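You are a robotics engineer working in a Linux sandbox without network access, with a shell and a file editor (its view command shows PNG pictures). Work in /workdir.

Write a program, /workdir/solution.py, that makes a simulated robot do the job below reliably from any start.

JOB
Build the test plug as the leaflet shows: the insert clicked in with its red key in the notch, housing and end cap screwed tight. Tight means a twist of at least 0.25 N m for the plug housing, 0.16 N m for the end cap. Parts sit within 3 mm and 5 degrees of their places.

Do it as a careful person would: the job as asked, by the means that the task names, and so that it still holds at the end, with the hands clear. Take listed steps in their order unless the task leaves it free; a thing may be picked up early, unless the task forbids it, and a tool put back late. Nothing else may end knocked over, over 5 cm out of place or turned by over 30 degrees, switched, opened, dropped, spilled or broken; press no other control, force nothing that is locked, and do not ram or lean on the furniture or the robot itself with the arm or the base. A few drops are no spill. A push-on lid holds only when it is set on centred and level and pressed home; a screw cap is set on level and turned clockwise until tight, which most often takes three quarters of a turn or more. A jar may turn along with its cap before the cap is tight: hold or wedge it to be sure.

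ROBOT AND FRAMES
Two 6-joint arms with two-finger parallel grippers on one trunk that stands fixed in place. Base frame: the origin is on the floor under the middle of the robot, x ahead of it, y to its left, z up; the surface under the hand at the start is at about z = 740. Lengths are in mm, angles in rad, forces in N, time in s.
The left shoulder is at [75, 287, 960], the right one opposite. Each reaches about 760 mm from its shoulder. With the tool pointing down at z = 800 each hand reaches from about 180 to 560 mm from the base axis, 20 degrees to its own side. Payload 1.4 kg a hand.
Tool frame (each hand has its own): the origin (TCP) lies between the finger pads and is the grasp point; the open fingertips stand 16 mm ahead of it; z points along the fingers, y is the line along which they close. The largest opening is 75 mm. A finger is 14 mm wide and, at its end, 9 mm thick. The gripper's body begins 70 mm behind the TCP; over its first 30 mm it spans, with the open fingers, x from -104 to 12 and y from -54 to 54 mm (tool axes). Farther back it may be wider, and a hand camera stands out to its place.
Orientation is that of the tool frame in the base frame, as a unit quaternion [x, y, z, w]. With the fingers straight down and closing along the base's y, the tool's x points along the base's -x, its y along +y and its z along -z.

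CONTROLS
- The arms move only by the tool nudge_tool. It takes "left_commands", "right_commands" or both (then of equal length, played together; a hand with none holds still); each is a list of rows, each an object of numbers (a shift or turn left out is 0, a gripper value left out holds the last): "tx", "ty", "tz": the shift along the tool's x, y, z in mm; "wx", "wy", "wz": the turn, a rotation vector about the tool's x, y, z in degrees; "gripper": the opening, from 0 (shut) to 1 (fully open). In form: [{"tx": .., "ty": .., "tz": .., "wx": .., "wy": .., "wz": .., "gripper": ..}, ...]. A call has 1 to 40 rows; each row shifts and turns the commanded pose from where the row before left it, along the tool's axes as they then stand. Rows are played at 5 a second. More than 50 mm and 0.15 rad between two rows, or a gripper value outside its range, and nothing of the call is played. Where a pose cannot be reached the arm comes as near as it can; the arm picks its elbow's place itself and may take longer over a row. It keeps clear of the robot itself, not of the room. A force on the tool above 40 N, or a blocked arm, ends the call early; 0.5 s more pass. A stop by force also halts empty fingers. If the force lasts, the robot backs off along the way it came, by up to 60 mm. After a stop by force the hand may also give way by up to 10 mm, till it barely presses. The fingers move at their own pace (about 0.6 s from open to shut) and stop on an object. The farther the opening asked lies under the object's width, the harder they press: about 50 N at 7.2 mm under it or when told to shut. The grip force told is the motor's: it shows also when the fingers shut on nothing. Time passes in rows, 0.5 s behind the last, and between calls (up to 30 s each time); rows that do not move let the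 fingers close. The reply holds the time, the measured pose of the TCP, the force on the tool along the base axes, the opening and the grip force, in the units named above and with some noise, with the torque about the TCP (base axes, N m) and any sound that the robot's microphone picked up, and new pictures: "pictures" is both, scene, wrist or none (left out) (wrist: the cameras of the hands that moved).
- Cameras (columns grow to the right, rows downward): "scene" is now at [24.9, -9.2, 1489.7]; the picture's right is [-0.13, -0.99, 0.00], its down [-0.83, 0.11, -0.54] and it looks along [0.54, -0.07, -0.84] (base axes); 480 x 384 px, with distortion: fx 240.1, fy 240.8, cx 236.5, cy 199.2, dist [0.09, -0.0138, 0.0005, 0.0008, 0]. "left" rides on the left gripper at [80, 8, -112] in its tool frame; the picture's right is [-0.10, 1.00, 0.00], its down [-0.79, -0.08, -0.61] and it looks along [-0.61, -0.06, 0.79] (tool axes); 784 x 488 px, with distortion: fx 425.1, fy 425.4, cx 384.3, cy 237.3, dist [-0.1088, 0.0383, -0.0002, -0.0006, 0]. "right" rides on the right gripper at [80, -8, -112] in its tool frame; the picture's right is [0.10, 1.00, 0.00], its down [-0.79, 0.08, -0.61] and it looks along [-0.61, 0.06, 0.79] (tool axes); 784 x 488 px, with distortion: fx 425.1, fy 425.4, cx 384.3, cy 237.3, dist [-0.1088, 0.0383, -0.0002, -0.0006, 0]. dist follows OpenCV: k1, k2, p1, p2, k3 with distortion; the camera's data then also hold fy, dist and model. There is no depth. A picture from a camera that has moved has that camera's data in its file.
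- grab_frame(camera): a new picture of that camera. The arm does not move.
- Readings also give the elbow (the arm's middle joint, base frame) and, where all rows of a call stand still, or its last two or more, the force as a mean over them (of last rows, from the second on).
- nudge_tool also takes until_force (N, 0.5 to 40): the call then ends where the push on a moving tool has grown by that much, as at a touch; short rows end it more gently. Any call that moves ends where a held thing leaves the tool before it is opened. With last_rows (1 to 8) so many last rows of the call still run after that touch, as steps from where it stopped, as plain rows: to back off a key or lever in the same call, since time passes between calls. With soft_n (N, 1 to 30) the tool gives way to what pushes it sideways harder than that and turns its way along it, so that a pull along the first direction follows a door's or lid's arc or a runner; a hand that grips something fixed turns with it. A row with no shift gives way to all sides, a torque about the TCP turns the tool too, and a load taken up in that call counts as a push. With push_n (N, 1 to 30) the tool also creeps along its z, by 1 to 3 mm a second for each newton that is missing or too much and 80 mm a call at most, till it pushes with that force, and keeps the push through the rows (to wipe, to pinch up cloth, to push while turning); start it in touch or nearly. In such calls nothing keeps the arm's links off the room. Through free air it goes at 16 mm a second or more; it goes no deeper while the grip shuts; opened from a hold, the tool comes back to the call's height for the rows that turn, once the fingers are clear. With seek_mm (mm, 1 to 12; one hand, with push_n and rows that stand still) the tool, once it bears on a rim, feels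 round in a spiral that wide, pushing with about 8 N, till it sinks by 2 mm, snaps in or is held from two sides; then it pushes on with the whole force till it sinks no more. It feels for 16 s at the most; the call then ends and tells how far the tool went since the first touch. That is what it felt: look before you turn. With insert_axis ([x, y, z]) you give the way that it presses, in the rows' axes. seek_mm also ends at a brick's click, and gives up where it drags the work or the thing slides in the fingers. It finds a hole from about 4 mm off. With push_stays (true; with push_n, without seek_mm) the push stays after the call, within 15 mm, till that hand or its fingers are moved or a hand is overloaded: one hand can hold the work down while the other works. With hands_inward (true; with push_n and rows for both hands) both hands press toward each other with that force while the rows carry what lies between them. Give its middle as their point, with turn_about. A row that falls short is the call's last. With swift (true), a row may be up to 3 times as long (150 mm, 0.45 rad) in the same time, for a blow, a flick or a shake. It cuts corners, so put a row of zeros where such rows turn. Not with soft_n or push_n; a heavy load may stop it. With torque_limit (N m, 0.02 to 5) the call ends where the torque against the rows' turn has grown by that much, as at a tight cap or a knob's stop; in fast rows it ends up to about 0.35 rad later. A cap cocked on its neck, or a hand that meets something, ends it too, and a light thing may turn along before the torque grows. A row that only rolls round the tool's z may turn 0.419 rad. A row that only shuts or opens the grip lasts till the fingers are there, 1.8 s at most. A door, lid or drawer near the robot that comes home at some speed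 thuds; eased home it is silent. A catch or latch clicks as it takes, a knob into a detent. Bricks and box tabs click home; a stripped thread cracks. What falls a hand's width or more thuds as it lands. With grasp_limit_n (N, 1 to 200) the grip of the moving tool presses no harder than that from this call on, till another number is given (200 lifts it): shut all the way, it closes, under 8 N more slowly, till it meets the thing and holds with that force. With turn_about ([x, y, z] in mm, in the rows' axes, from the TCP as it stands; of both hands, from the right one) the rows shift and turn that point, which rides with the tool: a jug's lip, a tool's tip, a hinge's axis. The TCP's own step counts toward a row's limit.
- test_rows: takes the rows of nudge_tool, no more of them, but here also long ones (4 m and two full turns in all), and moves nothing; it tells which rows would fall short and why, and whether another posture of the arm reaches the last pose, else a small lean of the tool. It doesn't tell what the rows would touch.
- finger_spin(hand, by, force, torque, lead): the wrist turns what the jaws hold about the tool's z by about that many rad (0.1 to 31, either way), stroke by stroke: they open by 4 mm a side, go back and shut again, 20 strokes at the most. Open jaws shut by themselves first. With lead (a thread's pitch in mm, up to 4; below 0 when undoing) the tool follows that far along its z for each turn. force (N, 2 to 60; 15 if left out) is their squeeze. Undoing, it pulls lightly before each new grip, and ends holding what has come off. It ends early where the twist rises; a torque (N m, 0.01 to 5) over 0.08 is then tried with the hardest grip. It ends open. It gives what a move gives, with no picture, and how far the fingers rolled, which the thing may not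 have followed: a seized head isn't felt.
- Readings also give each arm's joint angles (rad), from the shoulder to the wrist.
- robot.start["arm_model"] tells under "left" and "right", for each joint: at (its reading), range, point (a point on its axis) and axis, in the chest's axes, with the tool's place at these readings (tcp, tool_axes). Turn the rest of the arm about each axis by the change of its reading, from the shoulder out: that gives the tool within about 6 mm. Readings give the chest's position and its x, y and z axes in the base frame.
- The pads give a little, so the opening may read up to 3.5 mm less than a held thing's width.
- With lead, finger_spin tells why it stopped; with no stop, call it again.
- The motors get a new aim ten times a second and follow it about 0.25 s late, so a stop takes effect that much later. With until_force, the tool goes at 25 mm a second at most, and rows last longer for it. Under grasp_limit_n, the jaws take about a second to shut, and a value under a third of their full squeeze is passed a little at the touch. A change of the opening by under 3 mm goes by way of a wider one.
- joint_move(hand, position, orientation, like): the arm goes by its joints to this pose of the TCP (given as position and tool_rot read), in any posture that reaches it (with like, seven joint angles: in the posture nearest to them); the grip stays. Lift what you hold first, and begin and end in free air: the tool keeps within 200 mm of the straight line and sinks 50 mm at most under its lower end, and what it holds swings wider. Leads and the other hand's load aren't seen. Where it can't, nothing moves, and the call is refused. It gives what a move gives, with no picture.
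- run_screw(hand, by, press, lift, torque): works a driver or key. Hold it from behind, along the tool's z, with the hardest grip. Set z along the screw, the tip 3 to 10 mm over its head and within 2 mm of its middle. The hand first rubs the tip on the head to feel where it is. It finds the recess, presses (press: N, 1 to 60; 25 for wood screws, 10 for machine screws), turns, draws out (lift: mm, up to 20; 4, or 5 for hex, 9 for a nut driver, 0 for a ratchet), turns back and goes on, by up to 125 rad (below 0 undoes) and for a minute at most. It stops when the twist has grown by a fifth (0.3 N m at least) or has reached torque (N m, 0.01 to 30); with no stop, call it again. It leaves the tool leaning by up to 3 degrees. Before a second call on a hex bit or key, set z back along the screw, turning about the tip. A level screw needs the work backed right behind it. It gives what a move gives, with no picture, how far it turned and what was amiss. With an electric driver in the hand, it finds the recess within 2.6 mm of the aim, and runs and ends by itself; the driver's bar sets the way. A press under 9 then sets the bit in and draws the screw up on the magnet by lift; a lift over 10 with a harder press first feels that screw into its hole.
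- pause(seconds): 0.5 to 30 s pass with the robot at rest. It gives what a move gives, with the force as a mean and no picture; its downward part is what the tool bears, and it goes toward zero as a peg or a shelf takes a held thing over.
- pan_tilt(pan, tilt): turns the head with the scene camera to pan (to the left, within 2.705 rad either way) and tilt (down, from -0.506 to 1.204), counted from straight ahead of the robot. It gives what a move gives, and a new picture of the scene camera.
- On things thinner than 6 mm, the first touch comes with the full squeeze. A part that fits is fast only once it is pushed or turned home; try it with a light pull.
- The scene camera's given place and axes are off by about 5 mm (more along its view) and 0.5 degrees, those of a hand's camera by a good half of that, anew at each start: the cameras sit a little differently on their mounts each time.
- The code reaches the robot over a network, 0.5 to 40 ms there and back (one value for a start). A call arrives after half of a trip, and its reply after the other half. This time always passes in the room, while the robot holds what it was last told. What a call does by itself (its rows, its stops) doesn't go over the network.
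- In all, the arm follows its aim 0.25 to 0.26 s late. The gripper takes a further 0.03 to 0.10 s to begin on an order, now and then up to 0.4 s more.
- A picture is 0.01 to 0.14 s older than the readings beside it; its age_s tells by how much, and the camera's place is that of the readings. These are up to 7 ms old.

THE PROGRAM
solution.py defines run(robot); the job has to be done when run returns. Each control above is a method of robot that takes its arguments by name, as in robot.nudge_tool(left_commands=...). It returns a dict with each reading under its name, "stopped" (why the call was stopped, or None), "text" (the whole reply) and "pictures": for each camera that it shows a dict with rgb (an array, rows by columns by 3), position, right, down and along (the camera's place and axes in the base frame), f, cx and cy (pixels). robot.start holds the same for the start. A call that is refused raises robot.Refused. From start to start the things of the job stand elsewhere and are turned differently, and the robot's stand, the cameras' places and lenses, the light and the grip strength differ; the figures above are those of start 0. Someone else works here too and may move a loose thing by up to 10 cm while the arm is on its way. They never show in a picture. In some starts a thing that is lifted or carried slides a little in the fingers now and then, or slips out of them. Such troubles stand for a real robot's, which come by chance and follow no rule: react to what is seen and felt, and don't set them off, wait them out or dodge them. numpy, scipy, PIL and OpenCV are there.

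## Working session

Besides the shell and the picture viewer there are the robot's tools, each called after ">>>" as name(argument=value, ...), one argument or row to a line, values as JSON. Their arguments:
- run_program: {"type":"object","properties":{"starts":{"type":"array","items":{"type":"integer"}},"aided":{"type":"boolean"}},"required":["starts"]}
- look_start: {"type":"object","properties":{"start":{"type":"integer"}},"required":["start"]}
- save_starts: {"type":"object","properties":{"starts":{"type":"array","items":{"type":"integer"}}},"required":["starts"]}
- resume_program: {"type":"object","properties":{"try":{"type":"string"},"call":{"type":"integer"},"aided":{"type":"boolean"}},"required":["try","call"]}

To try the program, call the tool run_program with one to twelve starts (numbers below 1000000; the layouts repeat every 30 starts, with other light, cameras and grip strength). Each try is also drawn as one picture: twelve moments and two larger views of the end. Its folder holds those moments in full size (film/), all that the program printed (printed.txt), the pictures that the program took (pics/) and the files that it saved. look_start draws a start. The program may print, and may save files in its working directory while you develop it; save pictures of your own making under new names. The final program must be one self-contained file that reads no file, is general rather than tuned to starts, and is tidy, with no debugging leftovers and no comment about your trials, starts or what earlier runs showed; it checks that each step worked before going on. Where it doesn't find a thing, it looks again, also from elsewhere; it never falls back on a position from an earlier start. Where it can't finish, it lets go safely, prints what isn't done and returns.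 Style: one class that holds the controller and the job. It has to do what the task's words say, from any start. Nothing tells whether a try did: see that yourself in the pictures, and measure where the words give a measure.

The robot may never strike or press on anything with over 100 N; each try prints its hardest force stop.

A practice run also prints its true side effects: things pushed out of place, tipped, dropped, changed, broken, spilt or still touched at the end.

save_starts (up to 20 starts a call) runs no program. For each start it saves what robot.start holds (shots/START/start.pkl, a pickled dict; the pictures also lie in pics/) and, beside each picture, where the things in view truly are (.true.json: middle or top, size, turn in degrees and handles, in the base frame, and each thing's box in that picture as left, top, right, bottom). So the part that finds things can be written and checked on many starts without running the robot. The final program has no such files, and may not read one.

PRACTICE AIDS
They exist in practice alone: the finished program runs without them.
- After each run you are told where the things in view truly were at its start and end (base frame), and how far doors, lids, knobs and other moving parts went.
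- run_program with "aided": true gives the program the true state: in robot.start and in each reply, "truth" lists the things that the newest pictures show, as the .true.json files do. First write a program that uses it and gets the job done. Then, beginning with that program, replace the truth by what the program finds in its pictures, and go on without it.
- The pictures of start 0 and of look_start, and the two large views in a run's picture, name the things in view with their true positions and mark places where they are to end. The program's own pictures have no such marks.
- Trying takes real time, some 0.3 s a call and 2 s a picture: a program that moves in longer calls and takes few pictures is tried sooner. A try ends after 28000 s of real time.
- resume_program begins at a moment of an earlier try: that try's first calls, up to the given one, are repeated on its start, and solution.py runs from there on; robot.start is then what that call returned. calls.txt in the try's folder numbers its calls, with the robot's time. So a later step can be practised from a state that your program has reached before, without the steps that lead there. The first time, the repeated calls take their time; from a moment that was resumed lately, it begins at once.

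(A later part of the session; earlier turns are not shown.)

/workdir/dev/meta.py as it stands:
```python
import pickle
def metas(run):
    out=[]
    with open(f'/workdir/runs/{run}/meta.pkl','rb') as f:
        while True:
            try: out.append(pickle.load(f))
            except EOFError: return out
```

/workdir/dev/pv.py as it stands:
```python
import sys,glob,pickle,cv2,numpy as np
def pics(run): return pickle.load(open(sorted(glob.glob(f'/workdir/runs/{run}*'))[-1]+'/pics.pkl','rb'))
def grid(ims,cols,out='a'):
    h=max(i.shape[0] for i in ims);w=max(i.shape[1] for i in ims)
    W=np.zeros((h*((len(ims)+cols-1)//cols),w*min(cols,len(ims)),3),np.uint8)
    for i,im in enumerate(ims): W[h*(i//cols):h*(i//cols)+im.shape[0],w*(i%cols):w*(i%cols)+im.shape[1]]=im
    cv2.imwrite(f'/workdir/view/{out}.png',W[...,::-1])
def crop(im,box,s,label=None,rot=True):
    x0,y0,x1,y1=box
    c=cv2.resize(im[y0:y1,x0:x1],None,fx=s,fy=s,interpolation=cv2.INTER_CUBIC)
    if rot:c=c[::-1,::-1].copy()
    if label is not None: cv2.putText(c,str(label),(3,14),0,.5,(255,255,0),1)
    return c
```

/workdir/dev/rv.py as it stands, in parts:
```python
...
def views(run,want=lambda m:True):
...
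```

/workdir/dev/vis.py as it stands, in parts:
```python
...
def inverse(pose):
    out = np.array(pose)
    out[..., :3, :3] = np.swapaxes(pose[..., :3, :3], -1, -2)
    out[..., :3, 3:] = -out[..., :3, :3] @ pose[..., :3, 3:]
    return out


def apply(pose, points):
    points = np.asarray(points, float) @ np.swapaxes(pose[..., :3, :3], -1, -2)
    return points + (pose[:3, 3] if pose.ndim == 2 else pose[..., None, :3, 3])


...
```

```bash
cd /workdir; sed -n '1,/== insert/p' runs/058_start210/out.txt | cut -c1-200; echo; sed -n '/== sleeve/,/== housing/p' runs/058_start182/out.txt | cut -c1-160
```

```text
== ring call 3 t 12 setbacks 0
12 examine l h 0.73/1.00 [ 381.5 -147.9  743.5] [-0.1  0.2]  f0.80/0.99 f0.79/1.00 f0.79/1.00
12 twin l s 0.54/1.00 [ 366.5 -187.8  750.9] [-53.2 -17. ] 
14 examine l s 0.76/1.00 [422.6 -40.  741.7] [-0.1  0.5] 
14 twin l h 0.45/1.00 [477.4 -41.6 765.1] [-57.2   2.1] 
16 examine l r 0.76/1.00 [609.9 -40.7 757.2] [0.2 0.6] 
16 plan ring 26.3 right az 345 tilt 43 ('PUT', array([372.5,  10.4, 754.1]))
23 plan ring 24.6 right az 345 tilt 38 ('PUT', array([368. ,   2.9, 754.1]))
25 pick ring r r 0.76/1.00 [602.  -52.1 754.8] [ 0.1 -0.1]  f0.84/1.00 f0.78/0.93 f0.82/1.00
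27 pick ring r r 0.73/1.00 [602.3 -52.6 755.5] [-0.1  0.1] 
29 pick ring r r 0.70/1.00 [601.4 -51.8 755.3] [ 0.4 -0. ] 
40 examine r r 0.93/1.00 [371.7   1.7 738.6] [0.6 0. ]  h0.84/0.80
40 plan ring 2.7 left az 30 tilt 0 
43 pick ring l r 0.90/1.00 [371.6   2.4 740.1] [0.2 0.3] 
45 pick ring l r 0.86/1.00 [372.1   2.5 740.8] [0.3 0.5] 
47 pick ring l r 0.80/1.00 [371.8   2.2 740.5] [0.5 0.3] 
53    at [-2.4  2.7 97.9] [1.7 0.2]   h0.86/0.86 f0.83/0.66 G [-0.5  0.1 15.5]
55    at [ 2.5 -1.2 75.7] [-0.5 -0.3]   h0.83/0.85 f0.88/0.56 G [-0.6  0.1 15.8]
57    at [-0.3  0.2 78.8] [0.7 0.8]   h0.84/0.85 f0.84/0.56 G [-0.8 -0.  15.8]
59    at [-0.8 -0.2 65.7] [1.1 0.3]   h0.76/0.80 f0.87/0.59 G [-0.6  0.  15.7]
63 inspect l r 0.78/1.00 [492.2  61.7 802.2] [-0.2  1.4]  f0.85/0.61
63    at [-0.3 -0.2 59.3] [ 1.1 -0.9]   G 
== insert call 63 t 183 setbacks 0

== sleeve call 95 t 247 setbacks 0
99 examine l s 0.71/1.00 [486.6  17.2 743.5] [-0.1  0.4] 
99 twin l h 0.54/1.00 [516.4  44.8 750.5] [10.4 14.8] 
99 plan sleeve 3.9 left az 300 tilt 14 
101 pick sleeve l s 0.69/1.00 [485.5  16.8 741.7] [0.3 0.8] 
103 pick sleeve l s 0.64/1.00 [485.4  17.5 741.9] [0.3 0.3] 
105 pick sleeve l s 0.63/1.00 [484.2  16.6 742.3] [ 0.5 -0.1] 
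113    at [  4.8   5.5 108.9] [1.6 1.4]   h0.50/0.62 f0.72/0.82 G [ 5.8  0.5 23.4]
115    at [ -0.5  -0.2 108.9] [ 0.3 -0.4]   h0.48/0.64 f0.75/0.75 G [ 6.   0.5 23.1]
117    at [ -0.9   1.1 105.3] [ 0.5 -0.2]   h0.53/0.63 f0.77/0.73 G [ 6.3  0.8 22.8]
119    at [  0.    0.4 105.5] [-0.  -0.3]   h0.49/0.63 f0.77/0.73 G [ 6.2  0.7 22.9]
121    at [  1.8   2.5 103.8] [-0.6 -1. ]   h0.55/0.64 f0.76/0.75 G [ 4.3  0.6 25.2]
123    at [  1.1   1.3 103.1] [-0.2 -0.3]   h0.56/0.65 f0.77/0.72 G [ 3.8  0.6 25.9]
125    at [  1.   -0.1 102.9] [-0.3 -0.1]   h0.56/0.65 f0.77/0.71 G [ 3.5  0.5 26.2]
127    at [  0.7   1.7 102.9] [ 0.  -0.7]   h0.57/0.65 f0.76/0.72 G [ 3.5  0.6 26.2]
129    at [ 2.3  5.1 99.9] [ 0.9 -1.7]   h0.61/0.66 f0.75/0.75 G [ 2.2  0.4 28.6]
132    at [-0.   0.6 91.8] [1.1 3.5]   h0.79/0.66 f0.85/0.59 G [ 2.1  0.1 29. ]
134    at [ -0.6  -1.7 100. ] [0.2 0.5]   h0.76/0.66 f0.78/0.70 G [ 1.9  0.  29.2]
136    at [ -1.2  -0.4 102.5] [-0.1  0.2]   h0.76/0.67 f0.76/0.73 G [ 1.9 -0.  29.3]
138    at [ -0.7  -1.1 101.4] [-0.3  0.1]   h0.76/0.67 f0.78/0.72 G [ 1.9 -0.  29.2]
140    at [ -0.5  -0.1 102.1] [-0.   0.1]   h0.75/0.67 f0.77/0.73 G [ 1.9  0.  29.2]
142    at [ -0.3  -0.2 102.4] [-0.1 -0. ]   h0.75/0.67 f0.75/0.73 G [ 1.9  0.  29.2]
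144    at [ -0.9  -0.2 102.6] [ 0.1 -0. ]   h0.76/0.66 f0.77/0.73 G [ 1.9  0.  29.2]
146    at [-0.3  0.1 87.6] [-0.5 -0.4]   h0.82/0.68 f0.86/0.55 G [ 1.8 -0.1 29.4]
150 inspect l s 0.82/1.00 [424.4  69.6 830.6] [-0.1  0.7]  f0.80/0.46
150    at [-0.6  0.  87.7] [-0.4 -0.5]   G 
== housing call 150 t 376 setbacks 0
```

```bash
cd /workdir; cat dev/near.py; cat dev/rv.py; ls runs/058_start188 | head -80 | tr '\n' ' '; cat dev/ovs.py
```

```text
from scene import *

TWINS = {"housing": "sleeve", "sleeve": "housing"}


def find_spin(view, pose):
    """Turns the insert's pose about its axis till the key and the wire loops lie on their colours."""
    maps, arc = colour_maps(view), np.linspace(-0.3, np.pi + 0.3, 11)
    loop = np.stack([5 + 0 * arc, 3 * np.cos(arc), 45.5 + 3 * np.sin(arc)], axis=1)
    yellow, black, white = (apply(frame(rotvec=np.radians(angle) * UP), loop) for angle in (-30, 90, 210))
    key = np.vstack([grid_of([13.3], (-0.8, 0, 0.8), range(25, 38, 2)), grid_of((14, 15.5), (-1.2, 1.2), (17, 20, 22.5))])
    poses = pose @ frame(rotvec=np.radians(np.arange(0, 360, 0.5))[:, None] * UP)
    eyes, rating = (inverse(poses) @ view.pose)[:, :3, 3], 0
    for image, points, weight in ((share(maps.red, 0, 0.7), key, 2 * share(unit(eyes * (1, 1, 0))[:, 0], -0.5, -0.1)),
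                                  (share(maps.orange - np.abs(maps.red), 0.05, 0.5), yellow, 1),
                                  (share(maps.blue, 0.6, 0.1), np.vstack([black, white]), 0.7)):
        image = cv2.GaussianBlur(image * (view.hidden == 0), (0, 0), 1.3)
        rating = rating + weight * sample(image, pixels_of(view, apply(poses, points))).mean(axis=1)
    return poses[rating.argmax()]


def cap_is_reversed(views, pose):
    """Whether the cap lies end for end to a pose. Its open end shows as a bright rim round a darker inside."""
    height = SIZES["cap"][1]
    facings = [unit(eye_of(view, pose) - height / 2 * UP)[2] for view in views]
    best = np.argmax(np.abs(facings))
    view, end = views[best], height * (facings[best] > 0)
    pixels = pixels_of(view, apply(pose, np.array([circle_edge(radius, end, ANY)[:, :3] for radius in (6, 8, 10, 13.5, 14.5)])))
    grey = sample(view.rgb.mean(axis=-1), pixels) + 1
    return abs(facings[best]) > 0.3 and (np.median(grey[:3].mean(axis=0) / grey[3:].max(axis=0)) < 0.87) == (end > 0)


def best_of(fits, views, name):
    """The best fit of a part, with what its outline does not tell: the insert's spin and the cap's open end."""
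    best, height = max(fits, key=lambda result: result.merit), SIZES[name][1]
    if name == "insert":
        best.pose = find_spin(views[0], best.pose)
    if name == "cap" and cap_is_reversed(views, best.pose):
        pose = best.pose @ frame(height * UP, (np.pi, 0, 0))
        best.pose = fit(views, outline_of(name), pose, pose, (4, 4, 4, 0.1, 0.1, 0.1), height / 2).pose
    return best


def resting_poses(name):
    """The ways in which a part can rest, in groups: standing, leaning on a low edge, lying, and the ways of its own."""
    radius, height = SIZES[name]
    leans = [(0, 1), (0.28, 8), (np.pi / 2, 24)] + {"ring": [(0.7, 16), (1.15, 24)], "cap": [(np.pi, 1)], "housing": [(np.pi, 1)]}.get(name, [])
    return [frame(UP * (radius * np.sin(lean) + height / 2 * abs(np.cos(lean))), np.arange(count)[:, None] * 2 * np.pi / count * UP)
            @ frame(rotvec=(0, lean, 0)) @ frame(-height / 2 * UP) for lean, count in leans]


def greyness(views, name, pose):
    """How far the pictures bear out that a grey part has no colour; 1 for the other parts."""
    points = drum(0.6 * SIZES[name][0], 0.3 * SIZES[name][1], 0.7 * SIZES[name][1])
    tint = np.mean([mean_at(view, colour_maps(view).tint, pose[None], points)[0] for view in views])
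    return share(tint, 1, 0.22) if name in TWINS else 1


def recognise(view, name, places):
    """The best fit of a part that rests, in any way, at one of these places on the bench."""
    outline, blurred, sharp, middle = outline_of(name), slopes(view, 4), slopes(view, 2), places.mean(axis=0)
    fine, fits = grid_of((-1.5, 0, 1.5), (-1.5, 0, 1.5), [0]), []
    for group in resting_poses(name):
        found = []
        for rest in group:
            pose = frame(middle) @ rest
            for index in peaks(match_shifts(view, pose, outline(eye_of(view, pose))[::2], places - middle, blurred), places, 4, 6):
                pose = frame(places[index]) @ rest
                ratings = match_shifts(view, pose, outline(eye_of(view, pose)), fine, sharp)
                found.append((ratings.max(), frame(fine[ratings.argmax()]) @ pose))
        for _, pose in sorted(found, key=lambda pair: -pair[0])[:3]:
            fits.append(fit([view], outline, pose, pose, (10, 10, 4, 0.1, 0.1, 0.1), SIZES[name][1] / 2))
            fits[-1].merit *= (1 if fits[-1].pose[2, 2] > 0.8 else 0.87) * greyness([view], name, fits[-1].pose)
        if max(result.merit for result in fits) > 0.74 and len(fits) > 3:
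            break
    return best_of(fits, [view], name)


def plug_drums(built):
    """The plug, as far as it is built, as drums on the fixture's axis: (radius, top)."""
    return [(21, FLANGE), (17, RIM)] + [(SIZES[name][0], z + SIZES[name][1]) for name, z in built.items()]


def relief(points, built):
    """The height of the bench, the fixture or the plug under points in the fixture's frame, a little within their edges."""
    x, y = np.abs(points[..., 0]) + 2, np.abs(points[..., 1]) + 2
    steps = [((x < 50) & (y < 65), PLATE), ((x < 30) & (y < 36), BLOCK)]
    steps += [(np.hypot(points[..., 0], points[..., 1]) + 2 < radius, top) for radius, top in plug_drums(built)]
    return np.max([np.where(over, top, -FOOT) for over, top in steps], axis=0)


def leans_all_round(count):
    """Turns that spread a part's axis evenly over all directions, from upright to upside down."""
    lean, azimuth = np.arccos(np.linspace(1, -1, count)), 2.4 * np.arange(count)
    return frame(rotvec=azimuth[:, None] * UP) @ frame(rotvec=np.outer(lean, (0, 1, 0)))


def find_fallen(views, name, fixture, built):
    """The best fit, in several pictures at once, of a part that has caught on the plug or lies anyhow round it."""
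    (radius, height), outline = SIZES[name], outline_of(name)
    far, near = np.arange(-88, 89, 4.0), np.arange(-8, 9, 4.0)
    ground, column = grid_of(far, far, [0]), grid_of(near, near, SEATS[name] + height / 2 + np.arange(0, 45, 3))
    gradients, found = [slopes(view, 3.5) for view in views], []
    for lean in leans_all_round(300)[:150 if name in ("ring", "sleeve") else None] @ frame(-height / 2 * UP):
        hull = apply(lean, np.vstack([drum(radius, 0, height, 16), drum(radius, height / 3, 2 * height / 3, 8)]))
        places = ground + UP * (relief(ground[:, None] + hull, built) - hull[:, 2]).max(axis=1, keepdims=True)
        places = np.vstack([places, column]) if lean[2, 2] > 0.6 else places
        pose, shifts = fixture @ frame(BLOCK * UP) @ lean, (places - BLOCK * UP) @ fixture[:3, :3].T
        ratings = sum(match_shifts(view, pose, outline(eye_of(view, pose))[::3], shifts, gradient)
                      for view, gradient in zip(views, gradients))
        found += [(ratings[index], frame(places[index]) @ lean) for index in peaks(ratings, places, 3, 10)]
    fits, poses = [], [frame((SEATS[name] + rise) * UP) for rise in (0, 8)] + [pose for _, pose in sorted(found, key=lambda pair: -pair[0])]
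    while poses and len(fits) < 18:
        pose = poses.pop(0)
        poses = [other for other in poses
                 if np.linalg.norm(middle_of(name, other) - middle_of(name, pose)) > 7 or other[:3, 2] @ pose[:3, 2] < 0.94]
        for reaches in ((10, 5, 3), (5, 3, 2, 2)):
            shown = outline_at_fixture(name, pose, built)
            result = fit(views, shown, fixture @ pose, fixture @ pose, (6, 6, 6, 0.15, 0.15, 0.15), height / 2, reaches)
            pose = inverse(fixture) @ result.pose
        counts = np.sum([[len(rows(eye_of(view, result.pose))) for rows in (shown, outline)] for view in views], axis=0)
        sunk = in_fixture(apply(pose, drum(radius - 2.5, 2, height - 2)), built).mean()
        result.merit *= min(1, 0.35 + counts[0] / counts[1]) * (1 - sunk) * greyness(views, name, result.pose)
        fits.append(result)
    return best_of(fits, views, name)
"""load the wrist views of a run, with meta"""
import json,glob
from meta import *
from ctl import *
from PIL import Image
np.set_printoptions(precision=1,suppress=True,linewidth=170)
def views(run,want=lambda m:True):
    M=metas(run);out=[]
    for h in HANDS:
        mm=[m for m in M if m['h']==h];js=sorted(glob.glob(f'/workdir/runs/{run}/pics/*_{h}.json'),key=lambda j:int(j.split('/')[-1].split('_')[0]))
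        js=[j for j in js if not j.endswith('.true.json')][1:]
        for m,j in zip(mm,js):
            if want(m):
                d=json.load(open(j));d['rgb']=np.array(Image.open(j[:-5]+'.png').convert('RGB'))
                v=make_view(d);v.pose=m['cam'].copy();hide_gripper(v,m['mount'],m['w']);m['tool']=m['cam']@inverse(m['mount']);out.append((m,v))
    return sorted(out,key=lambda p:p[0]['n'])
calls.txt film film.png meta.pkl out.txt ov006.jpg ov008.jpg ov010.jpg ov012.jpg ov014.jpg ov016.jpg ov018.jpg ov020.jpg ov027.jpg ov029.jpg ov031.jpg ov033.jpg ov037.jpg ov041.jpg ov043.jpg ov045.jpg ov047.jpg ov049.jpg ov051.jpg ov062.jpg ov064.jpg ov067.jpg ov069.jpg ov071.jpg ov073.jpg ov075.jpg ov077.jpg ov081.jpg ov086.jpg ov088.jpg ov090.jpg ov092.jpg ov096.jpg ov098.jpg ov100.jpg ov102.jpg ov104.jpg ov106.jpg ov108.jpg ov110.jpg ov112.jpg ov114.jpg ov119.jpg ov123.jpg ov125.jpg ov127.jpg ov129.jpg ov133.jpg ov135.jpg ov137.jpg ov139.jpg ov143.jpg ov147.jpg ov149.jpg ov151.jpg ov153.jpg ov158.jpg ov160.jpg ov162.jpg ov164.jpg ov166.jpg ov168.jpg ov171.jpg ov173.jpg ov175.jpg ov179.jpg ov182.jpg ov222.jpg ov226.jpg ov228.jpg ov230.jpg ov232.jpg ov237.jpg ov239.jpg ov241.jpg """ovs.py run n n n [-b x0,y0,x1,y1] [-s scale] : montage of overlays"""
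from pv import *
a=sys.argv[1:];box=(480,220,1080,820);sc=.8
if '-b' in a: i=a.index('-b');box=tuple(map(int,a[i+1].split(',')));del a[i:i+2]
if '-s' in a: i=a.index('-s');sc=float(a[i+1]);del a[i:i+2]
d=sorted(glob.glob(f'/workdir/runs/{a[0]}'))[-1]
ims=[crop(cv2.imread(f'{d}/ov%03d.jpg'%int(n))[...,::-1],box,sc,n,False) for n in a[1:]]
grid(ims,max(1,min(len(ims),int(1500/ims[0].shape[1]))))
```

```bash
cd /workdir; cat dev/vis.py
```

```text
from collections import namedtuple
from types import SimpleNamespace

import cv2
import numpy as np
from scipy.ndimage import gaussian_filter1d
from scipy.optimize import least_squares
from scipy.sparse import csr_matrix
from scipy.sparse.csgraph import dijkstra
from scipy.spatial.transform import Rotation

UP = np.array([0.0, 0.0, 1.0])

# Colour mixes (of red, green, blue) that are higher inside an edge than outside it.
ANY = (0.0, 0.0, 0.0)
BRIGHT = (0.33, 0.34, 0.33)
DARK = (-0.33, -0.34, -0.33)
BLUE = (-1.0, 0.0, 1.0)
NOT_BLUE = (1.0, 0.0, -1.0)
ORANGE = (1.0, 0.0, -1.0)
GREEN = (-0.7, 1.4, -0.7)
RED = (1.0, -1.0, 0.0)


def frame(position=(0, 0, 0), rotvec=(0, 0, 0)):
    """A pose as a 4 x 4 matrix; arrays of positions or turns give an array of poses."""
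    position, rotvec = np.broadcast_arrays(np.asarray(position, float), np.asarray(rotvec, float))
    pose = np.zeros(position.shape[:-1] + (4, 4))
    pose[..., :3, :3] = Rotation.from_rotvec(np.array(rotvec).reshape(-1, 3)).as_matrix().reshape(pose[..., :3, :3].shape)
    pose[..., :3, 3], pose[..., 3, 3] = position, 1
    return pose


def frame_of_axes(position, axes):
    return frame(position, Rotation.from_matrix(np.array(axes, float).T).as_rotvec())


def inverse(pose):
    out = np.array(pose)
    out[..., :3, :3] = np.swapaxes(pose[..., :3, :3], -1, -2)
    out[..., :3, 3:] = -out[..., :3, :3] @ pose[..., :3, 3:]
    return out


def apply(pose, points):
    points = np.asarray(points, float) @ np.swapaxes(pose[..., :3, :3], -1, -2)
    return points + (pose[:3, 3] if pose.ndim == 2 else pose[..., None, :3, 3])


def turn_of(pose):
    return Rotation.from_matrix(pose[..., :3, :3].reshape(-1, 3, 3)).as_rotvec().reshape(pose.shape[:-2] + (3,))


def gap_between(start, end):
    """Shift and turn, along the base axes, from one pose to another."""
    return np.concatenate([end[..., :3, 3] - start[..., :3, 3], turn_of(end @ inverse(start))], axis=-1)


def unit(vectors):
    vectors = np.asarray(vectors, float)
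    return vectors / np.maximum(np.linalg.norm(vectors, axis=-1, keepdims=True), 1e-9)


def make_view(picture):
    """A picture with its colour cast and brightness evened out, and its camera's data."""
    rgb = picture["rgb"].astype(np.float32)
    sample = rgb[::4, ::4].reshape(-1, 3)
    level = sample.mean(axis=1)
    white = np.median(sample[(level >= np.percentile(level, 60)) & (level <= np.percentile(level, 90))], axis=0)
    pose = frame_of_axes(picture["position"], [picture[axis] for axis in ("right", "down", "along")])
    return SimpleNamespace(rgb=rgb * (200.0 / np.maximum(white, 20.0)).astype(np.float32), pose=pose,
                           focal=np.array([picture["f"], picture.get("fy", picture["f"])]),
                           centre=np.array([picture["cx"], picture["cy"]]),
                           dist=np.array(picture.get("dist", np.zeros(5)), float),
                           hidden=np.zeros(rgb.shape[:2], np.uint8))


def project(view, points):
    """Pixels of points that are given in the camera's axes."""
    depth = np.maximum(points[..., 2], 1.0)
    x, y = np.clip(points[..., 0] / depth, -1.5, 1.5), np.clip(points[..., 1] / depth, -1.5, 1.5)
    k1, k2, p1, p2, k3 = view.dist
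    r = x * x + y * y
    gain = 1 + r * (k1 + r * (k2 + r * k3))
    bent = np.stack([x * gain + 2 * p1 * x * y + p2 * (r + 2 * x * x),
                     y * gain + p1 * (r + 2 * y * y) + 2 * p2 * x * y], axis=-1)
    return bent * view.focal + view.centre


def sample(image, pixels, border=0, order=cv2.INTER_LINEAR):
    flat = pixels.reshape(-1, 2).astype(np.float32)
    pad = -len(flat) % 1024
    grid = np.pad(flat, ((0, pad), (0, 0))).reshape(-1, 1024, 2)
    out = cv2.remap(image, grid, None, order, borderMode=cv2.BORDER_CONSTANT, borderValue=(border,) * 4)
    return out.reshape((-1,) + image.shape[2:])[:len(flat)].reshape(pixels.shape[:-1] + image.shape[2:])


# An outline is an array with one row for each edge point:
# place (3), direction along the edge (3), direction out of it (3), colour mix (3), weight (1).

def edge_rows(points, along, outward, colour, weight):
    rows = np.empty((len(points), 13))
    rows[:, 0:3], rows[:, 3:6], rows[:, 6:9], rows[:, 9:12], rows[:, 12] = points, along, outward, colour, weight
    return rows


def line_edge(start, end, outward, colour, weight=1.0, spacing=2.5):
    start, end = np.array(start, float), np.array(end, float)
    count = max(2, int(np.linalg.norm(end - start) / spacing))
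    share = (np.arange(count)[:, None] + 0.5) / count
    return edge_rows(start + share * (end - start), unit(end - start), outward, colour, weight)


def box_edge(x0, x1, y0, y1, z, colour, weight=1.0, trim=1.5):
    return np.vstack([line_edge((x0, y0 + trim, z), (x0, y1 - trim, z), (-1, 0, 0), colour, weight),
                      line_edge((x1, y0 + trim, z), (x1, y1 - trim, z), (1, 0, 0), colour, weight),
                      line_edge((x0 + trim, y0, z), (x1 - trim, y0, z), (0, -1, 0), colour, weight),
                      line_edge((x0 + trim, y1, z), (x1 - trim, y1, z), (0, 1, 0), colour, weight)])


def circle_edge(radius, z, colour, weight=1.0, count=40, centre=(0, 0)):
    angle = (np.arange(count) + 0.5) * 2 * np.pi / count
    out = np.stack([np.cos(angle), np.sin(angle), 0 * angle], axis=1)
    return edge_rows(out * radius + (*centre, z), np.cross(UP, out), out, colour, weight)


def flank_edge(eye, low, high, colour, weight=1.0):
    """The two sides of a cone between (radius, z) pairs, as seen from the eye."""
    slope = (high[0] - low[0]) / (high[1] - low[1])
    cosine = (low[0] + slope * (eye[2] - low[1])) / max(np.hypot(eye[0], eye[1]), 1e-6)
    if abs(cosine) > 0.95:
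        return np.empty((0, 13))
    sides = []
    for sign in (-1, 1):
        angle = np.arctan2(eye[1], eye[0]) + sign * np.arccos(cosine)
        out = np.array([np.cos(angle), np.sin(angle), 0.0])
        sides.append(line_edge(out * low[0] + low[1] * UP, out * high[0] + high[1] * UP, out, colour, weight, 2.0))
    return np.vstack(sides)


def facing(rows, eye):
    """Above 0 where the edge's outer side is turned toward the eye."""
    return np.sum(rows[:, 6:9] * unit((eye - rows[:, :3]) * (1, 1, 0)), axis=1)


def in_sight(rows, eye, solid):
    """The rows that the thing itself does not cover."""
    steps = np.cumsum(np.linspace(0.8, 3.5, 36))[:, None, None]
    return rows[~solid(rows[:, :3] + steps * unit(eye - rows[:, :3])).any(axis=0)]


def pixels_of(view, points):
    return project(view, apply(inverse(view.pose), points))


def eye_of(view, pose):
    """The camera's place in a thing's frame."""
    return apply(inverse(pose), view.pose[:3, 3])


def on_picture(view, pose, rows):
    """Pixels and outward normals of outline rows, for a thing at this pose."""
    pixels, ahead, outside = (pixels_of(view, apply(pose, rows[:, :3] + 0.1 * step)) for step in (0, rows[:, 3:6], rows[:, 6:9]))
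    normal = unit(ahead - pixels)[:, ::-1] * (1, -1)
    return pixels, normal * np.where(np.sum(normal * (outside - pixels), axis=1) < 0, -1, 1)[:, None]


def contrast(slope, colours):
    """How much a change of colour along the outward normal looks like the edge that is sought."""
    signed = -np.sum(slope * colours, axis=-1)
    plain = np.sqrt(np.mean(slope ** 2, axis=-1))
    return np.where(np.any(colours != 0, axis=-1), np.maximum(signed, 0), plain)


Scan = namedtuple("Scan", "strength offsets covered jacobian weight")


def scan_edges(view, pose, rows, centre, reach):
    """Scans the picture across an outline, in half pixels.

    For each row and offset: the strength of the edge that lies there, its exact offset, and whether the place is covered.
    The jacobian tells how the rows move in the picture as the thing shifts, and turns about a centre.
    """
    pixels, normals = on_picture(view, pose, rows)
    offsets = np.arange(-2 * np.ceil(reach) - 5, 2 * np.ceil(reach) + 5.1) / 2
    across = pixels[:, None] + offsets[None, :, None] * normals[:, None]
    along = normals[:, None, ::-1] * (1, -1)
    profile = sum(sample(view.rgb, across + step * along, order=cv2.INTER_CUBIC) for step in (-1.5, 0, 1.5)) / 3
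    sharp = np.sqrt(np.mean(gaussian_filter1d(profile, 1.3, axis=1, order=1) ** 2, axis=-1))
    strength = np.minimum(2 * sharp, contrast(5 * gaussian_filter1d(profile, 2.5, axis=1, order=1), rows[:, None, 9:12]))
    strength[:, :4] = strength[:, -4:] = 0
    covered = cv2.dilate(sample(view.hidden, across, 1, cv2.INTER_NEAREST), np.ones((1, 7), np.uint8)) > 0
    before, after = np.roll(sharp, 1, 1), np.roll(sharp, -1, 1)
    shift = np.clip(0.5 * (before - after) / np.minimum(before - 2 * sharp + after, -1e-6), -0.5, 0.5)
    points = apply(pose, rows[:, :3])
    moves = [np.broadcast_to(axis, points.shape) for axis in np.eye(3)] + [np.cross(axis, points - centre) for axis in np.eye(3)]
    jacobian = np.sum((pixels_of(view, points + 1e-4 * np.array(moves)) - pixels) * normals, axis=-1).T / 1e-4
    return Scan(strength * ((sharp >= before) & (sharp > after) & ~covered), offsets + shift / 2, covered, jacobian, rows[:, 12])


def turned_shape(profile, colour):
    """A turned part. Its profile goes round the section, outside upward: (radius, z, crease colour, weight)."""
    corners = np.array([row[:2] for row in profile], float)
    section = np.zeros((400, 160), np.uint8)
    cv2.fillPoly(section, [np.round((corners + (1, 1)) * 64).astype(np.int32)], 1, shift=4)
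    section = cv2.erode(section, np.ones((3, 3), np.uint8)) > 0

    def solid(points):
        column = np.clip(4 * np.hypot(points[..., 0], points[..., 1]) + 4.5, 0, 159).astype(int)
        return section[np.clip(4 * points[..., 2] + 4.5, 0, 399).astype(int), column]

    return SimpleNamespace(profile=profile, corners=corners, colour=colour, solid=solid,
                           radius=corners[:, 0].max(), height=corners[:, 1].max())


def turned_rows(shape, eye):
    """All circles and flanks of a turned part, with the direction in which each points out of the material."""
    rows, bisectors = [], []
    sides = np.roll(shape.corners, -1, axis=0) - shape.corners
    normals = unit(sides[:, ::-1] * (1, -1))
    for i, (radius, z, colour, weight) in enumerate(shape.profile):
        if weight > 0:
            rows.append(circle_edge(radius, z, colour, weight))
            bisector = unit(normals[i] + normals[i - 1])
            bisectors.append(rows[-1][:, 6:9] * bisector[0] + UP * bisector[1])
        if radius > 0 and sides[i, 1] > 3:
            rows.append(flank_edge(eye, shape.corners[i], shape.corners[i] + sides[i], ANY))
            bisectors.append(rows[-1][:, 6:9])
    return np.vstack(rows), np.vstack(bisectors)


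def turned_outline(shape, eye):
    rows, bisectors = turned_rows(shape, eye)
    toward = unit(eye - rows[:, :3])
    steps = np.cumsum(np.linspace(0.6, 3.0, 36))[:, None, None]
    seen = ~shape.solid(rows[:, :3] + steps * toward).any(axis=0)
    free = ~shape.solid(rows[:, :3] + 0.5 * bisectors - steps * toward).any(axis=0)
    rows[free, 6:9], rows[free, 9:12], rows[free, 12] = bisectors[free], shape.colour, 1.3
    return rows[seen]


def slopes(view, blur):
    smooth = cv2.GaussianBlur(view.rgb, (0, 0), blur)
    clear = (cv2.dilate(view.hidden, np.ones((5, 5), np.uint8)) == 0)[..., None] * np.float32(blur / 8)
    return cv2.Sobel(smooth, -1, 1, 0) * clear, cv2.Sobel(smooth, -1, 0, 1) * clear


def match_shifts(view, pose, rows, shifts, gradient):
    """How well the outline matches the picture when the thing is moved by each of the shifts."""
    _, normals = on_picture(view, pose, rows)
    pixels = pixels_of(view, apply(pose, rows[:, :3]) + shifts[:, None])
    right, down = (sample(image, pixels) for image in gradient)
    nx, ny = (normals[:, i, None].astype(np.float32) for i in (0, 1))
    colours = rows[:, 9:12].astype(np.float32)
    strength = np.maximum(contrast(right * nx + down * ny, colours)
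                          - np.sqrt(np.mean((down * nx - right * ny) ** 2, axis=-1)), 0)
    return strength / (strength + 5) @ rows[:, 12] / rows[:, 12].sum()


def peaks(ratings, places, count, apart):
    """The indices of the best ratings whose places lie apart."""
    found, ratings = [], ratings.copy()
    for _ in range(count):
        found.append(ratings.argmax())
        ratings[np.linalg.norm(places - places[found[-1]], axis=1) < apart] = -np.inf
    return sorted(set(found), key=found.index)


def boldest_step(scan, gap, stiffness, reach):
    """Tries a swarm of steps, and returns the one that lays most of the outline on edges."""
    random, jacobian, bins = np.random.default_rng(0), np.float32(scan.jacobian), scan.offsets.shape[1]
    found = np.float32(np.where(scan.covered, 0.4, scan.strength / (scan.strength + 4)) * scan.weight[:, None])
    motion = jacobian.T @ (jacobian * scan.weight[:, None]) / scan.weight.sum()
    steps, first = np.zeros((1, 6)), np.arange(len(found)) * bins
    for count, spread, width in ((10000, 0.25 * reach, 1.5), (40, 0.6, 1.2), (40, 0.4, 1.0), (40, 0.25, 0.9)):
        gain = np.max([np.roll(found, shift, axis=1) * np.float32(np.exp(-0.125 * (shift / width) ** 2))
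                       for shift in range(-6, 7)], axis=0)
        scatter = np.linalg.cholesky(np.linalg.inv(motion / spread ** 2 + np.diag(stiffness)))
        steps = steps[:, None] + (random.normal(size=(len(steps), count, 6)) * (np.arange(count) > 0)[:, None]) @ scatter.T
        index = np.clip(np.float32(2 * steps) @ jacobian.T + np.float32(bins / 2), 0, bins - 1).astype(np.int32)
        merit = 0.4 * gain.take(index + first).sum(axis=-1) - 0.5 * (steps - gap) ** 2 @ stiffness
        best = np.argsort(-merit[0])[:48] if len(steps) == 1 else np.arange(len(steps)) * count + merit.argmax(axis=1)
        steps, merit = steps.reshape(-1, 6)[best], merit.ravel()[best]
    return steps[merit.argmax()]


def nearest_step(scan, gap, stiffness, reach):
    """The step that lays the outline on the nearest edges, how much of it then lies on them, and how much is in view."""
    merit = scan.strength / (scan.strength + 8) * np.exp(-0.5 * (scan.offsets / (0.7 * reach)) ** 2)
    best = np.arange(len(merit)), merit.argmax(axis=1)
    offset, strength, jacobian = scan.offsets[best], scan.strength[best], scan.jacobian
    shown, step = scan.weight * ~scan.covered[:, merit.shape[1] // 2], np.zeros(6)
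    for _ in range(3):
        weight = (shown * strength / (strength + 5) / max(0.7, 0.4 * reach) ** 2
                  / (1 + ((offset - jacobian @ step) / (0.4 * reach)) ** 2) ** 2)
        step = np.linalg.solve(jacobian.T @ (jacobian * weight[:, None]) + np.diag(stiffness),
                               jacobian.T @ (weight * offset) + stiffness * gap)
    found = strength / (strength + 2) * np.exp(-0.5 * ((offset - jacobian @ step) / 0.9) ** 2)
    return step, shown @ found / max(shown.sum(), 1e-6), shown.sum() / scan.weight.sum()


def fit(views, outline, pose, prior, sigma, height=0, reaches=(10, 5, 2, 1.5, 1.5)):
    """Moves a thing's pose till its outline lies on the edges in one or more pictures.

    sigma tells how far the point at a height on its axis may shift, and the thing turn, from prior (base axes).
    The result holds the pose, the share of the outline that was found, and the share that was in view.
    """
    pivot, stiffness = frame(height * UP), 1 / np.array(sigma, float) ** 2
    for reach in reaches:
        centre = apply(pose, height * UP)
        scans = [scan_edges(view, pose, outline(eye_of(view, pose)), centre, reach) for view in views]
        scan = Scan(*map(np.concatenate, zip(*scans)))
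        gap = gap_between(pose @ pivot, prior @ pivot)
        if reach > 4:
            step = boldest_step(scan, gap, stiffness, reach)
        else:
            step, score, seen = nearest_step(scan, gap, stiffness, reach)
        pose = frame(centre + step[:3], step[3:]) @ frame(-centre) @ pose
    return SimpleNamespace(pose=pose, score=score, share=seen, merit=score * min(1, 0.5 + seen) - 0.01 * gap ** 2 @ stiffness)


def snap(view, outline, pose, span, sigma, height=0, starts=2):
    """Seeks a thing within span (mm) of a pose across the line of sight, and fits it there."""
    sight = unit(apply(pose, height * UP) - view.pose[:3, 3])
    across = unit(np.cross(sight, view.pose[:3, 1]))
    step = max(1.0, span / 12)
    steps = np.arange(-span, span + 0.1, step)
    shifts = grid_of(steps, steps, [0]) @ np.array([across, np.cross(sight, across), sight])
    stiffness = 1 / np.array(sigma[:3], float) ** 2
    shifts -= np.outer(shifts @ (stiffness * sight) / (stiffness @ sight ** 2), sight)
    ratings = match_shifts(view, pose, outline(eye_of(view, pose)), shifts, slopes(view, 1.5 + step))
    return max((fit([view], outline, frame(shifts[index]) @ pose, pose, sigma, height)
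                for index in peaks(ratings, shifts, starts, 3.5)), key=lambda result: result.merit)


FINGER_TIP, FINGER_HEEL, FINGER_ROOT = (5.2, 0.15, 16.0), (-5.3, 0.1, 15.8), (-43.8, 0.4, -27.7)
FINGER_NAIL, FINGER_KNEE = (6.2, 2.6, 16.0), (6.0, 7.7, -11.6)


def finger_points(points, side, opening):
    return (np.array(points) + (0, opening / 2, 0)) * (1, side, 1)


def finger_outline(opening):
    rows = []
    for side in (-1, 1):
        tip, heel, root, nail, knee = finger_points(
            [FINGER_TIP, FINGER_HEEL, FINGER_ROOT, FINGER_NAIL, FINGER_KNEE], side, opening)
        for start, end, first, last, count, outward in ((tip, heel, 0.2, 0.8, 4, (0, -side, 0)),
                                                        (heel, root, 0.05, 0.4, 10, (0, -side, 0)),
                                                        (nail, knee, 0.1, 0.9, 16, (0, side, 0)),
                                                        (tip, nail, 0.3, 0.7, 3, (1, 0, 0))):
            points = start + np.linspace(first, last, count)[:, None] * (end - start)
            rows.append(edge_rows(points, unit(end - start), outward, DARK, 1.0))
    return np.vstack(rows)


def grid_of(xs, ys, zs):
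    return np.stack(np.meshgrid(xs, ys, zs), axis=-1).reshape(-1, 3)


def find_mount(view, mount, opening):
    """The hand camera's true place in the tool's axes, from where the fingertips stand in its picture."""
    rows, tool = finger_outline(opening), view.pose @ inverse(mount)
    shifts = grid_of(np.arange(-9, 9.1, 0.5), np.arange(-9, 9.1, 0.5), np.arange(-9, 9.1, 3)) @ view.pose[:3, :3].T
    first = frame(shifts[match_shifts(view, tool, rows, shifts, slopes(view, 1.5)).argmax()]) @ tool
    result = fit([view], lambda eye: rows, first, tool, (3, 3, 3, 0.005, 0.005, 0.005), reaches=(4, 3, 2, 1.5, 1.5))
    return inverse(result.pose) @ view.pose


def hide(view, points, margin):
    """Marks the convex hull of points (camera's axes) as covered."""
    hull = cv2.convexHull(np.round(project(view, points)).astype(np.int32))
    cv2.fillConvexPoly(view.hidden, hull, 1)
    cv2.polylines(view.hidden, [hull], True, 1, 2 * margin + 1)


def hide_gripper(view, mount, opening):
    for side in (-1, 1):
        for points in ([FINGER_TIP, FINGER_HEEL, FINGER_NAIL, FINGER_KNEE, FINGER_ROOT],
                       [FINGER_KNEE, FINGER_ROOT, (8, 25, -53), (8, 25, -70), (-60, 0, -60), (6, 0, -70)]):
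            hide(view, apply(inverse(mount), finger_points(points, side, opening)), 2)
    hide(view, apply(inverse(mount), grid_of((9, -40), (-62, 62), (-59, -72))), 2)


# The fixture's frame: the origin on the plug's axis at the foot of the plate, x toward the label and the notch.
FOOT, PLATE, BLOCK, FLANGE, RIM = 2.8, 8.0, 32.3, 59.1, 72.4

SHAPES = {
    "insert": turned_shape([(-1, 0, ANY, 0), (12.96, 0, ANY, 0.5), (12.96, 37.6, ANY, 0.5), (9.2, 37.6, ANY, 0.3),
                            (9.2, 42.6, ANY, 0.5), (-1, 42.6, ANY, 0)], BLUE),
    "sleeve": turned_shape([(9.53, 0, DARK, 0.4), (12.57, 0, ANY, 0.5), (12.57, 21.0, ANY, 0.5), (9.53, 21.0, DARK, 0.8)], ANY),
    "housing": turned_shape([(17, 0, ANY, 0), (21, 0, ANY, 0.5), (21, 31.7, ANY, 0), (17, 49.2, ANY, 1), (12.08, 49.2, ANY, 0),
                             (12.08, 61.4, ANY, 1), (8.93, 61.4, ANY, 1.5), (8.93, 46, ANY, 0)], ANY),
    "cap": turned_shape([(13.3, 0, DARK, 1), (16.9, 0, ANY, 0.5), (16.9, 15.2, ANY, 0.3), (15.05, 19.4, ANY, 0.7),
                         (-1, 19.4, ANY, 0), (-1, 15, ANY, 0), (13.3, 15, ANY, 0)], ORANGE),
}
SEATS = {"ring": 59.1, "insert": 50.2, "sleeve": 87.7, "housing": 63.7, "cap": 112.8}


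def ring_outline(eye):
    """The ring's section is a square with round corners."""
    middle = circle_edge(19.2, 2.0, GREEN)
    across = unit(np.cross(middle[:, 3:6], eye - middle[:, :3]))
    offset = across * (0.87 + 0.92 * (np.hypot(across[:, 0], across[:, 1]) + np.abs(across[:, 2])))[:, None]
    return np.vstack([edge_rows(middle[:, :3] + side * offset, middle[:, 3:6], side * across, GREEN, 1.0) for side in (-1, 1)])


def outline_of(name):
    return ring_outline if name == "ring" else lambda eye: turned_outline(SHAPES[name], eye)


def in_fixture(points, built):
    """Whether points lie in the fixture, or in a part that is built on it (built is a dict of their heights)."""
    radius, z = np.hypot(points[..., 0], points[..., 1]), points[..., 2]
    inside = (np.abs(points[..., 0]) < 30.3) & (np.abs(points[..., 1]) < 37) & (z < BLOCK - 0.4)
    inside |= (radius < 21) & (z < FLANGE - 0.3) | (radius < 16.6) & (z < RIM - 0.3)
    inside &= (radius > 13.6) | (z < SEATS["insert"])
    for name in SHAPES.keys() & built.keys():
        inside |= SHAPES[name].solid(points - built[name] * UP)
    return inside


def fixture_outline(eye, built):
    """The edges of the fixture and of the parts that are built on it."""
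    top = box_edge(-50, 50, -65, 65, PLATE, BLUE, 1, 4)
    block = box_edge(-29.8, 29.8, -35.9, 35.9, BLOCK, NOT_BLUE, 0.7, 2)
    rows = [top[facing(top, eye) < 0], block[facing(block, eye) < 0], box_edge(34.0, 46.3, -28.2, 28.2, 9.5, BRIGHT)]
    rows += [circle_edge(1.77, 13.1, DARK, 1.5, 8, (x, y)) for x in (-38.1, 38.1) for y in (-53.15, 53.15)]
    rows += [line_edge((22, side * 2.5, BLOCK), (28.5, side * 2.5, BLOCK), (0, side, 0), RED, 1, 1.5) for side in (-1, 1)]
    if "insert" not in built:
        rows += [circle_edge(13.25, RIM, DARK), circle_edge(16.8, RIM, ANY, 0.3)]
    if "sleeve" in built and "housing" not in built:
        ring = ring_outline(eye - built["ring"] * UP)
        ring[:, 2], ring[:, 12] = ring[:, 2] + built["ring"], 0.8
        rows.append(ring[ring[:, :2] @ unit(eye[:2]) > -6])
    for name in (name for name in SHAPES if name in built):
        part = turned_outline(SHAPES[name], eye - built[name] * UP)
        part[:, 2] += built[name]
        rows.append(part[part[:, 2] > RIM + 0.5])
    return in_sight(np.vstack(rows), eye, lambda points: in_fixture(points, built))


def outline_at_fixture(name, pose, built):
    """A part's outline, without what the fixture and the plug cover of it at this pose in the fixture's frame."""
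    in_bore = name == "insert" and np.hypot(*pose[:2, 3]) < 8 and pose[2, 3] > 40

    def solid(points):
        points = apply(pose, points)
        return in_fixture(points, built) | (points[..., 2] < RIM + 1) & in_bore

    def outline(eye):
        rows = outline_of(name)(eye)
        shown = in_sight(rows, eye, solid)
        return shown if len(shown) else rows[:1]

    return outline
```

```bash
cd /workdir; rm -f view/a.png; python3 dev/ovs.py 058_start188 41 43 45 47 51 62 -b 400,150,1200,850 -s 0.6
```

```text
(no output)
```

View /workdir/view/a.png

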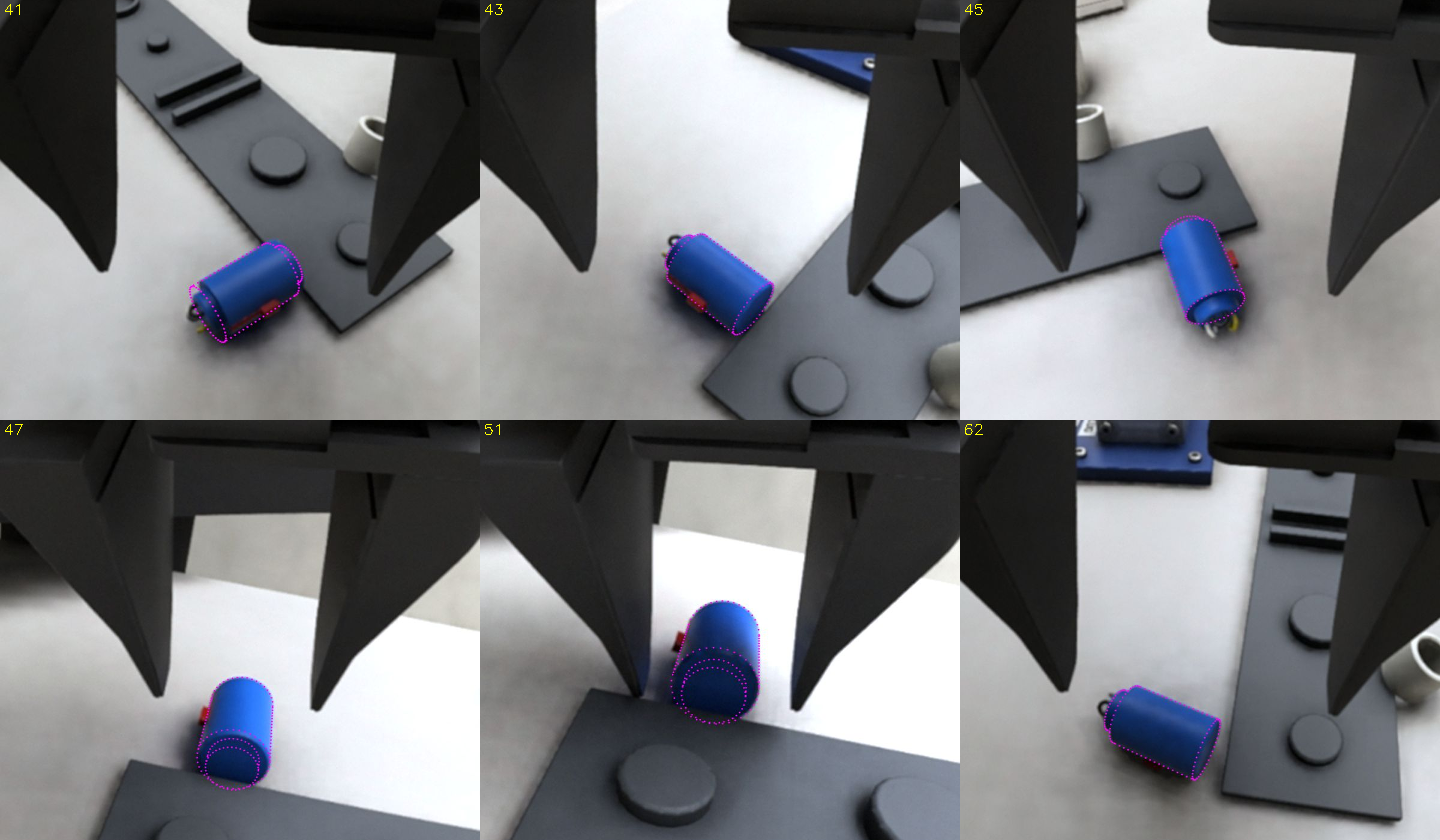

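```bash
cd /workdir
cat > dev/tlie.py <<'E'
from rv import *
import pickle,os
out=[]
for d in sorted(glob.glob('/workdir/runs/0[45]*')):
    run=d.split('/')[-1]
    if not os.path.exists(d+'/meta.pkl') or int(run[:3])<43: continue
    try: M=metas(run)
    except Exception: continue
    def want(m):
        t=m['truth'].get('insert')
        if not t or m['held'] or t.get('tilt',0)<60 or t['centre'][2]>775: return False
        p=apply(inverse(m['cam']),t['centre']);return 170<p[2]<260 and abs(p[0])<110 and abs(p[1])<70
    if not any(want(m) for m in M): continue
    try: V=views(run,want)
    except Exception as e: print(run,e);continue
    for m,v in V:
        t=m['truth']['insert'];v.rgb=v.rgb.astype(np.float16);out.append((run,m['n'],t,v))
    print(run,[m['n'] for m,v in V],t)
pickle.dump(out,open('/workdir/dev/lie.pkl','wb'))
E
python3 dev/tlie.py | cut -c1-330; cat dev/scene.py | sed -n 1,60p
```

```text
from arm import *

TABLE = 740.0
BOARD, RAILS = (36.0, 160.0, 6.0), 15.0
SIZES = {"ring": (21.2, 4.2), "insert": (13, 49), "sleeve": (12.6, 21), "housing": (21, 61.4), "cap": (17, 19.4)}
SHEET_LEAN = np.radians(27)


def share(values, none, full):
    return np.clip((values - none) / (full - none), 0, 1)


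def colour_maps(view):
    red, green, blue = np.moveaxis(view.rgb, -1, 0)
    level = np.maximum(view.rgb.max(axis=-1), 40)
    return SimpleNamespace(grey=view.rgb.mean(axis=-1), blue=(blue - red) / level, orange=(red - blue) / level,
                           green=(green - np.maximum(red, blue)) / level, red=(red - green) / level,
                           tint=np.ptp(view.rgb, axis=-1) / level)


def mean_at(view, image, poses, points):
    """For each pose, the mean of an image over points that move with the pose."""
    return np.concatenate([sample(image, project(view, apply(inverse(view.pose) @ some, points))).mean(axis=1)
                           for some in np.array_split(poses, 1 + len(poses) // 8000)])


def poses_round(middle, spans, steps):
    """Poses on a grid of shifts along x and y and turns about z."""
    grid = grid_of(*(np.arange(-span, span + step / 2, step) for span, step in zip(spans, steps)))
    return middle @ frame(grid * (1, 1, 0), grid * UP)


def best_pose(rate, middle, spans, steps):
    """The pose near middle that is rated highest, and its rating."""
    for _ in range(3):
        poses = poses_round(middle, spans, steps)
        ratings = rate(poses)
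        middle, spans, steps = poses[ratings.argmax()], np.multiply(steps, 4 / 3), np.divide(steps, 3)
    return middle, ratings.max()


def rectangle(x, y, z, count=5):
    """Points on the four sides of a rectangle, side by side."""
    along = np.linspace(-0.85, 0.85, count)
    return [grid_of([side * x], y * along, [z]) for side in (-1, 1)] + [grid_of(x * along, [side * y], [z]) for side in (-1, 1)]


def find_board(view):
    """The peg board, a dark strip on the light bench. Its x points to the robot's side."""
    maps, (x, y, z) = colour_maps(view), BOARD
    dark, light = share(maps.grey, 165, 115) * share(maps.tint, 0.45, 0.3), share(maps.grey, 115, 165)

    def rate(poses):
        inside = mean_at(view, dark, poses, np.vstack(rectangle(x - 5, y - 5, z)))
        likely = inside >= np.sort(inside)[-min(len(poses), 8000)]
        sides = [mean_at(view, light, poses[likely], side) for side in rectangle(x + 6, y + 6, z - 2, 9)]
        inside[likely] += np.mean(sides, axis=0)
        return inside / 2

    pose, rating = best_pose(rate, frame((480, 0, TABLE)), (300, 450, np.pi / 2), (10, 10, 0.1))Traceback (most recent call last):
  File "/workdir/dev/tlie.py", line 18, in <module>
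    print(run,[m['n'] for m,v in V],t)
                                    ^
NameError: name 't' is not defined
```

```bash
cd /workdir; sed -i 's/^    print(run,\[m.*/    if V: print(run,[m["n"] for m,v in V],{k:t[k] for k in t if k in ("centre","tilt","yaw","turn")})/' dev/tlie.py; python3 dev/tlie.py | cut -c1-230; cat dev/meta.py; python3 - <<'E'
import sys; sys.path.insert(0,'/workdir/dev')
from meta import *
M=metas('058_start188');print([ (m['n'],m['truth'].get('insert')) for m in M if m['n'] in (43,45)])
E
```

```text
045_start99 [40, 42] {'centre': [364.0, -414.0, 752.0], 'yaw': -57.0, 'tilt': 90}
050_start113 [133] {'centre': [437.0, -11.0, 752.0], 'yaw': -137.0, 'tilt': 90}
050_start114 [132, 167, 170, 172, 185, 187, 189, 230, 248, 251, 253] {'centre': [278.0, 54.0, 752.0], 'yaw': 179.0, 'tilt': 90}
052_start128 [42, 44] {'centre': [292.0, -123.0, 753.0], 'yaw': 39.0, 'tilt': 90}
052_start142 [16, 48, 50, 67, 70, 72] {'centre': [292.0, 18.0, 753.0], 'yaw': 0.0, 'tilt': 90}
054_start158 [63, 107, 110, 112] {'centre': [292.0, -123.0, 753.0], 'yaw': 39.0, 'tilt': 90}
054_start159 [49, 51] {'centre': [364.0, -414.0, 752.0], 'yaw': -57.0, 'tilt': 90}
057_start172 [49, 51, 68, 70, 73, 75] {'centre': [336.0, 76.0, 753.0], 'yaw': -44.0, 'tilt': 90}
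058_start188 [41, 43, 45, 47, 49, 51, 62, 64, 73, 75] {'centre': [276.0, -129.0, 752.0], 'yaw': -155.0, 'tilt': 90}
058_start189 [40, 42, 44] {'centre': [364.0, -414.0, 752.0], 'yaw': -57.0, 'tilt': 90}
058_start202 [16, 50, 52, 54, 70, 72, 74] {'centre': [346.0, 88.0, 753.0], 'yaw': 138.0, 'tilt': 90}
import pickle
def metas(run):
    out=[]
    with open(f'/workdir/runs/{run}/meta.pkl','rb') as f:
        while True:
            try: out.append(pickle.load(f))
            except EOFError: return out
[(43, {'name': 'contact insert', 'centre': [292.0, -123.0, 753.0], 'size': [26.0, 29.0, 50.0], 'yaw': 39.0, 'tilt': 90, 'foot_top_z': [738.0, 768.0]}), (45, {'name': 'contact insert', 'centre': [292.0, -123.0, 753.0], 'size': [26.0, 29.0, 50.0], 'yaw': 39.0, 'tilt': 90, 'foot_top_z': [738.0, 768.0]})]
```

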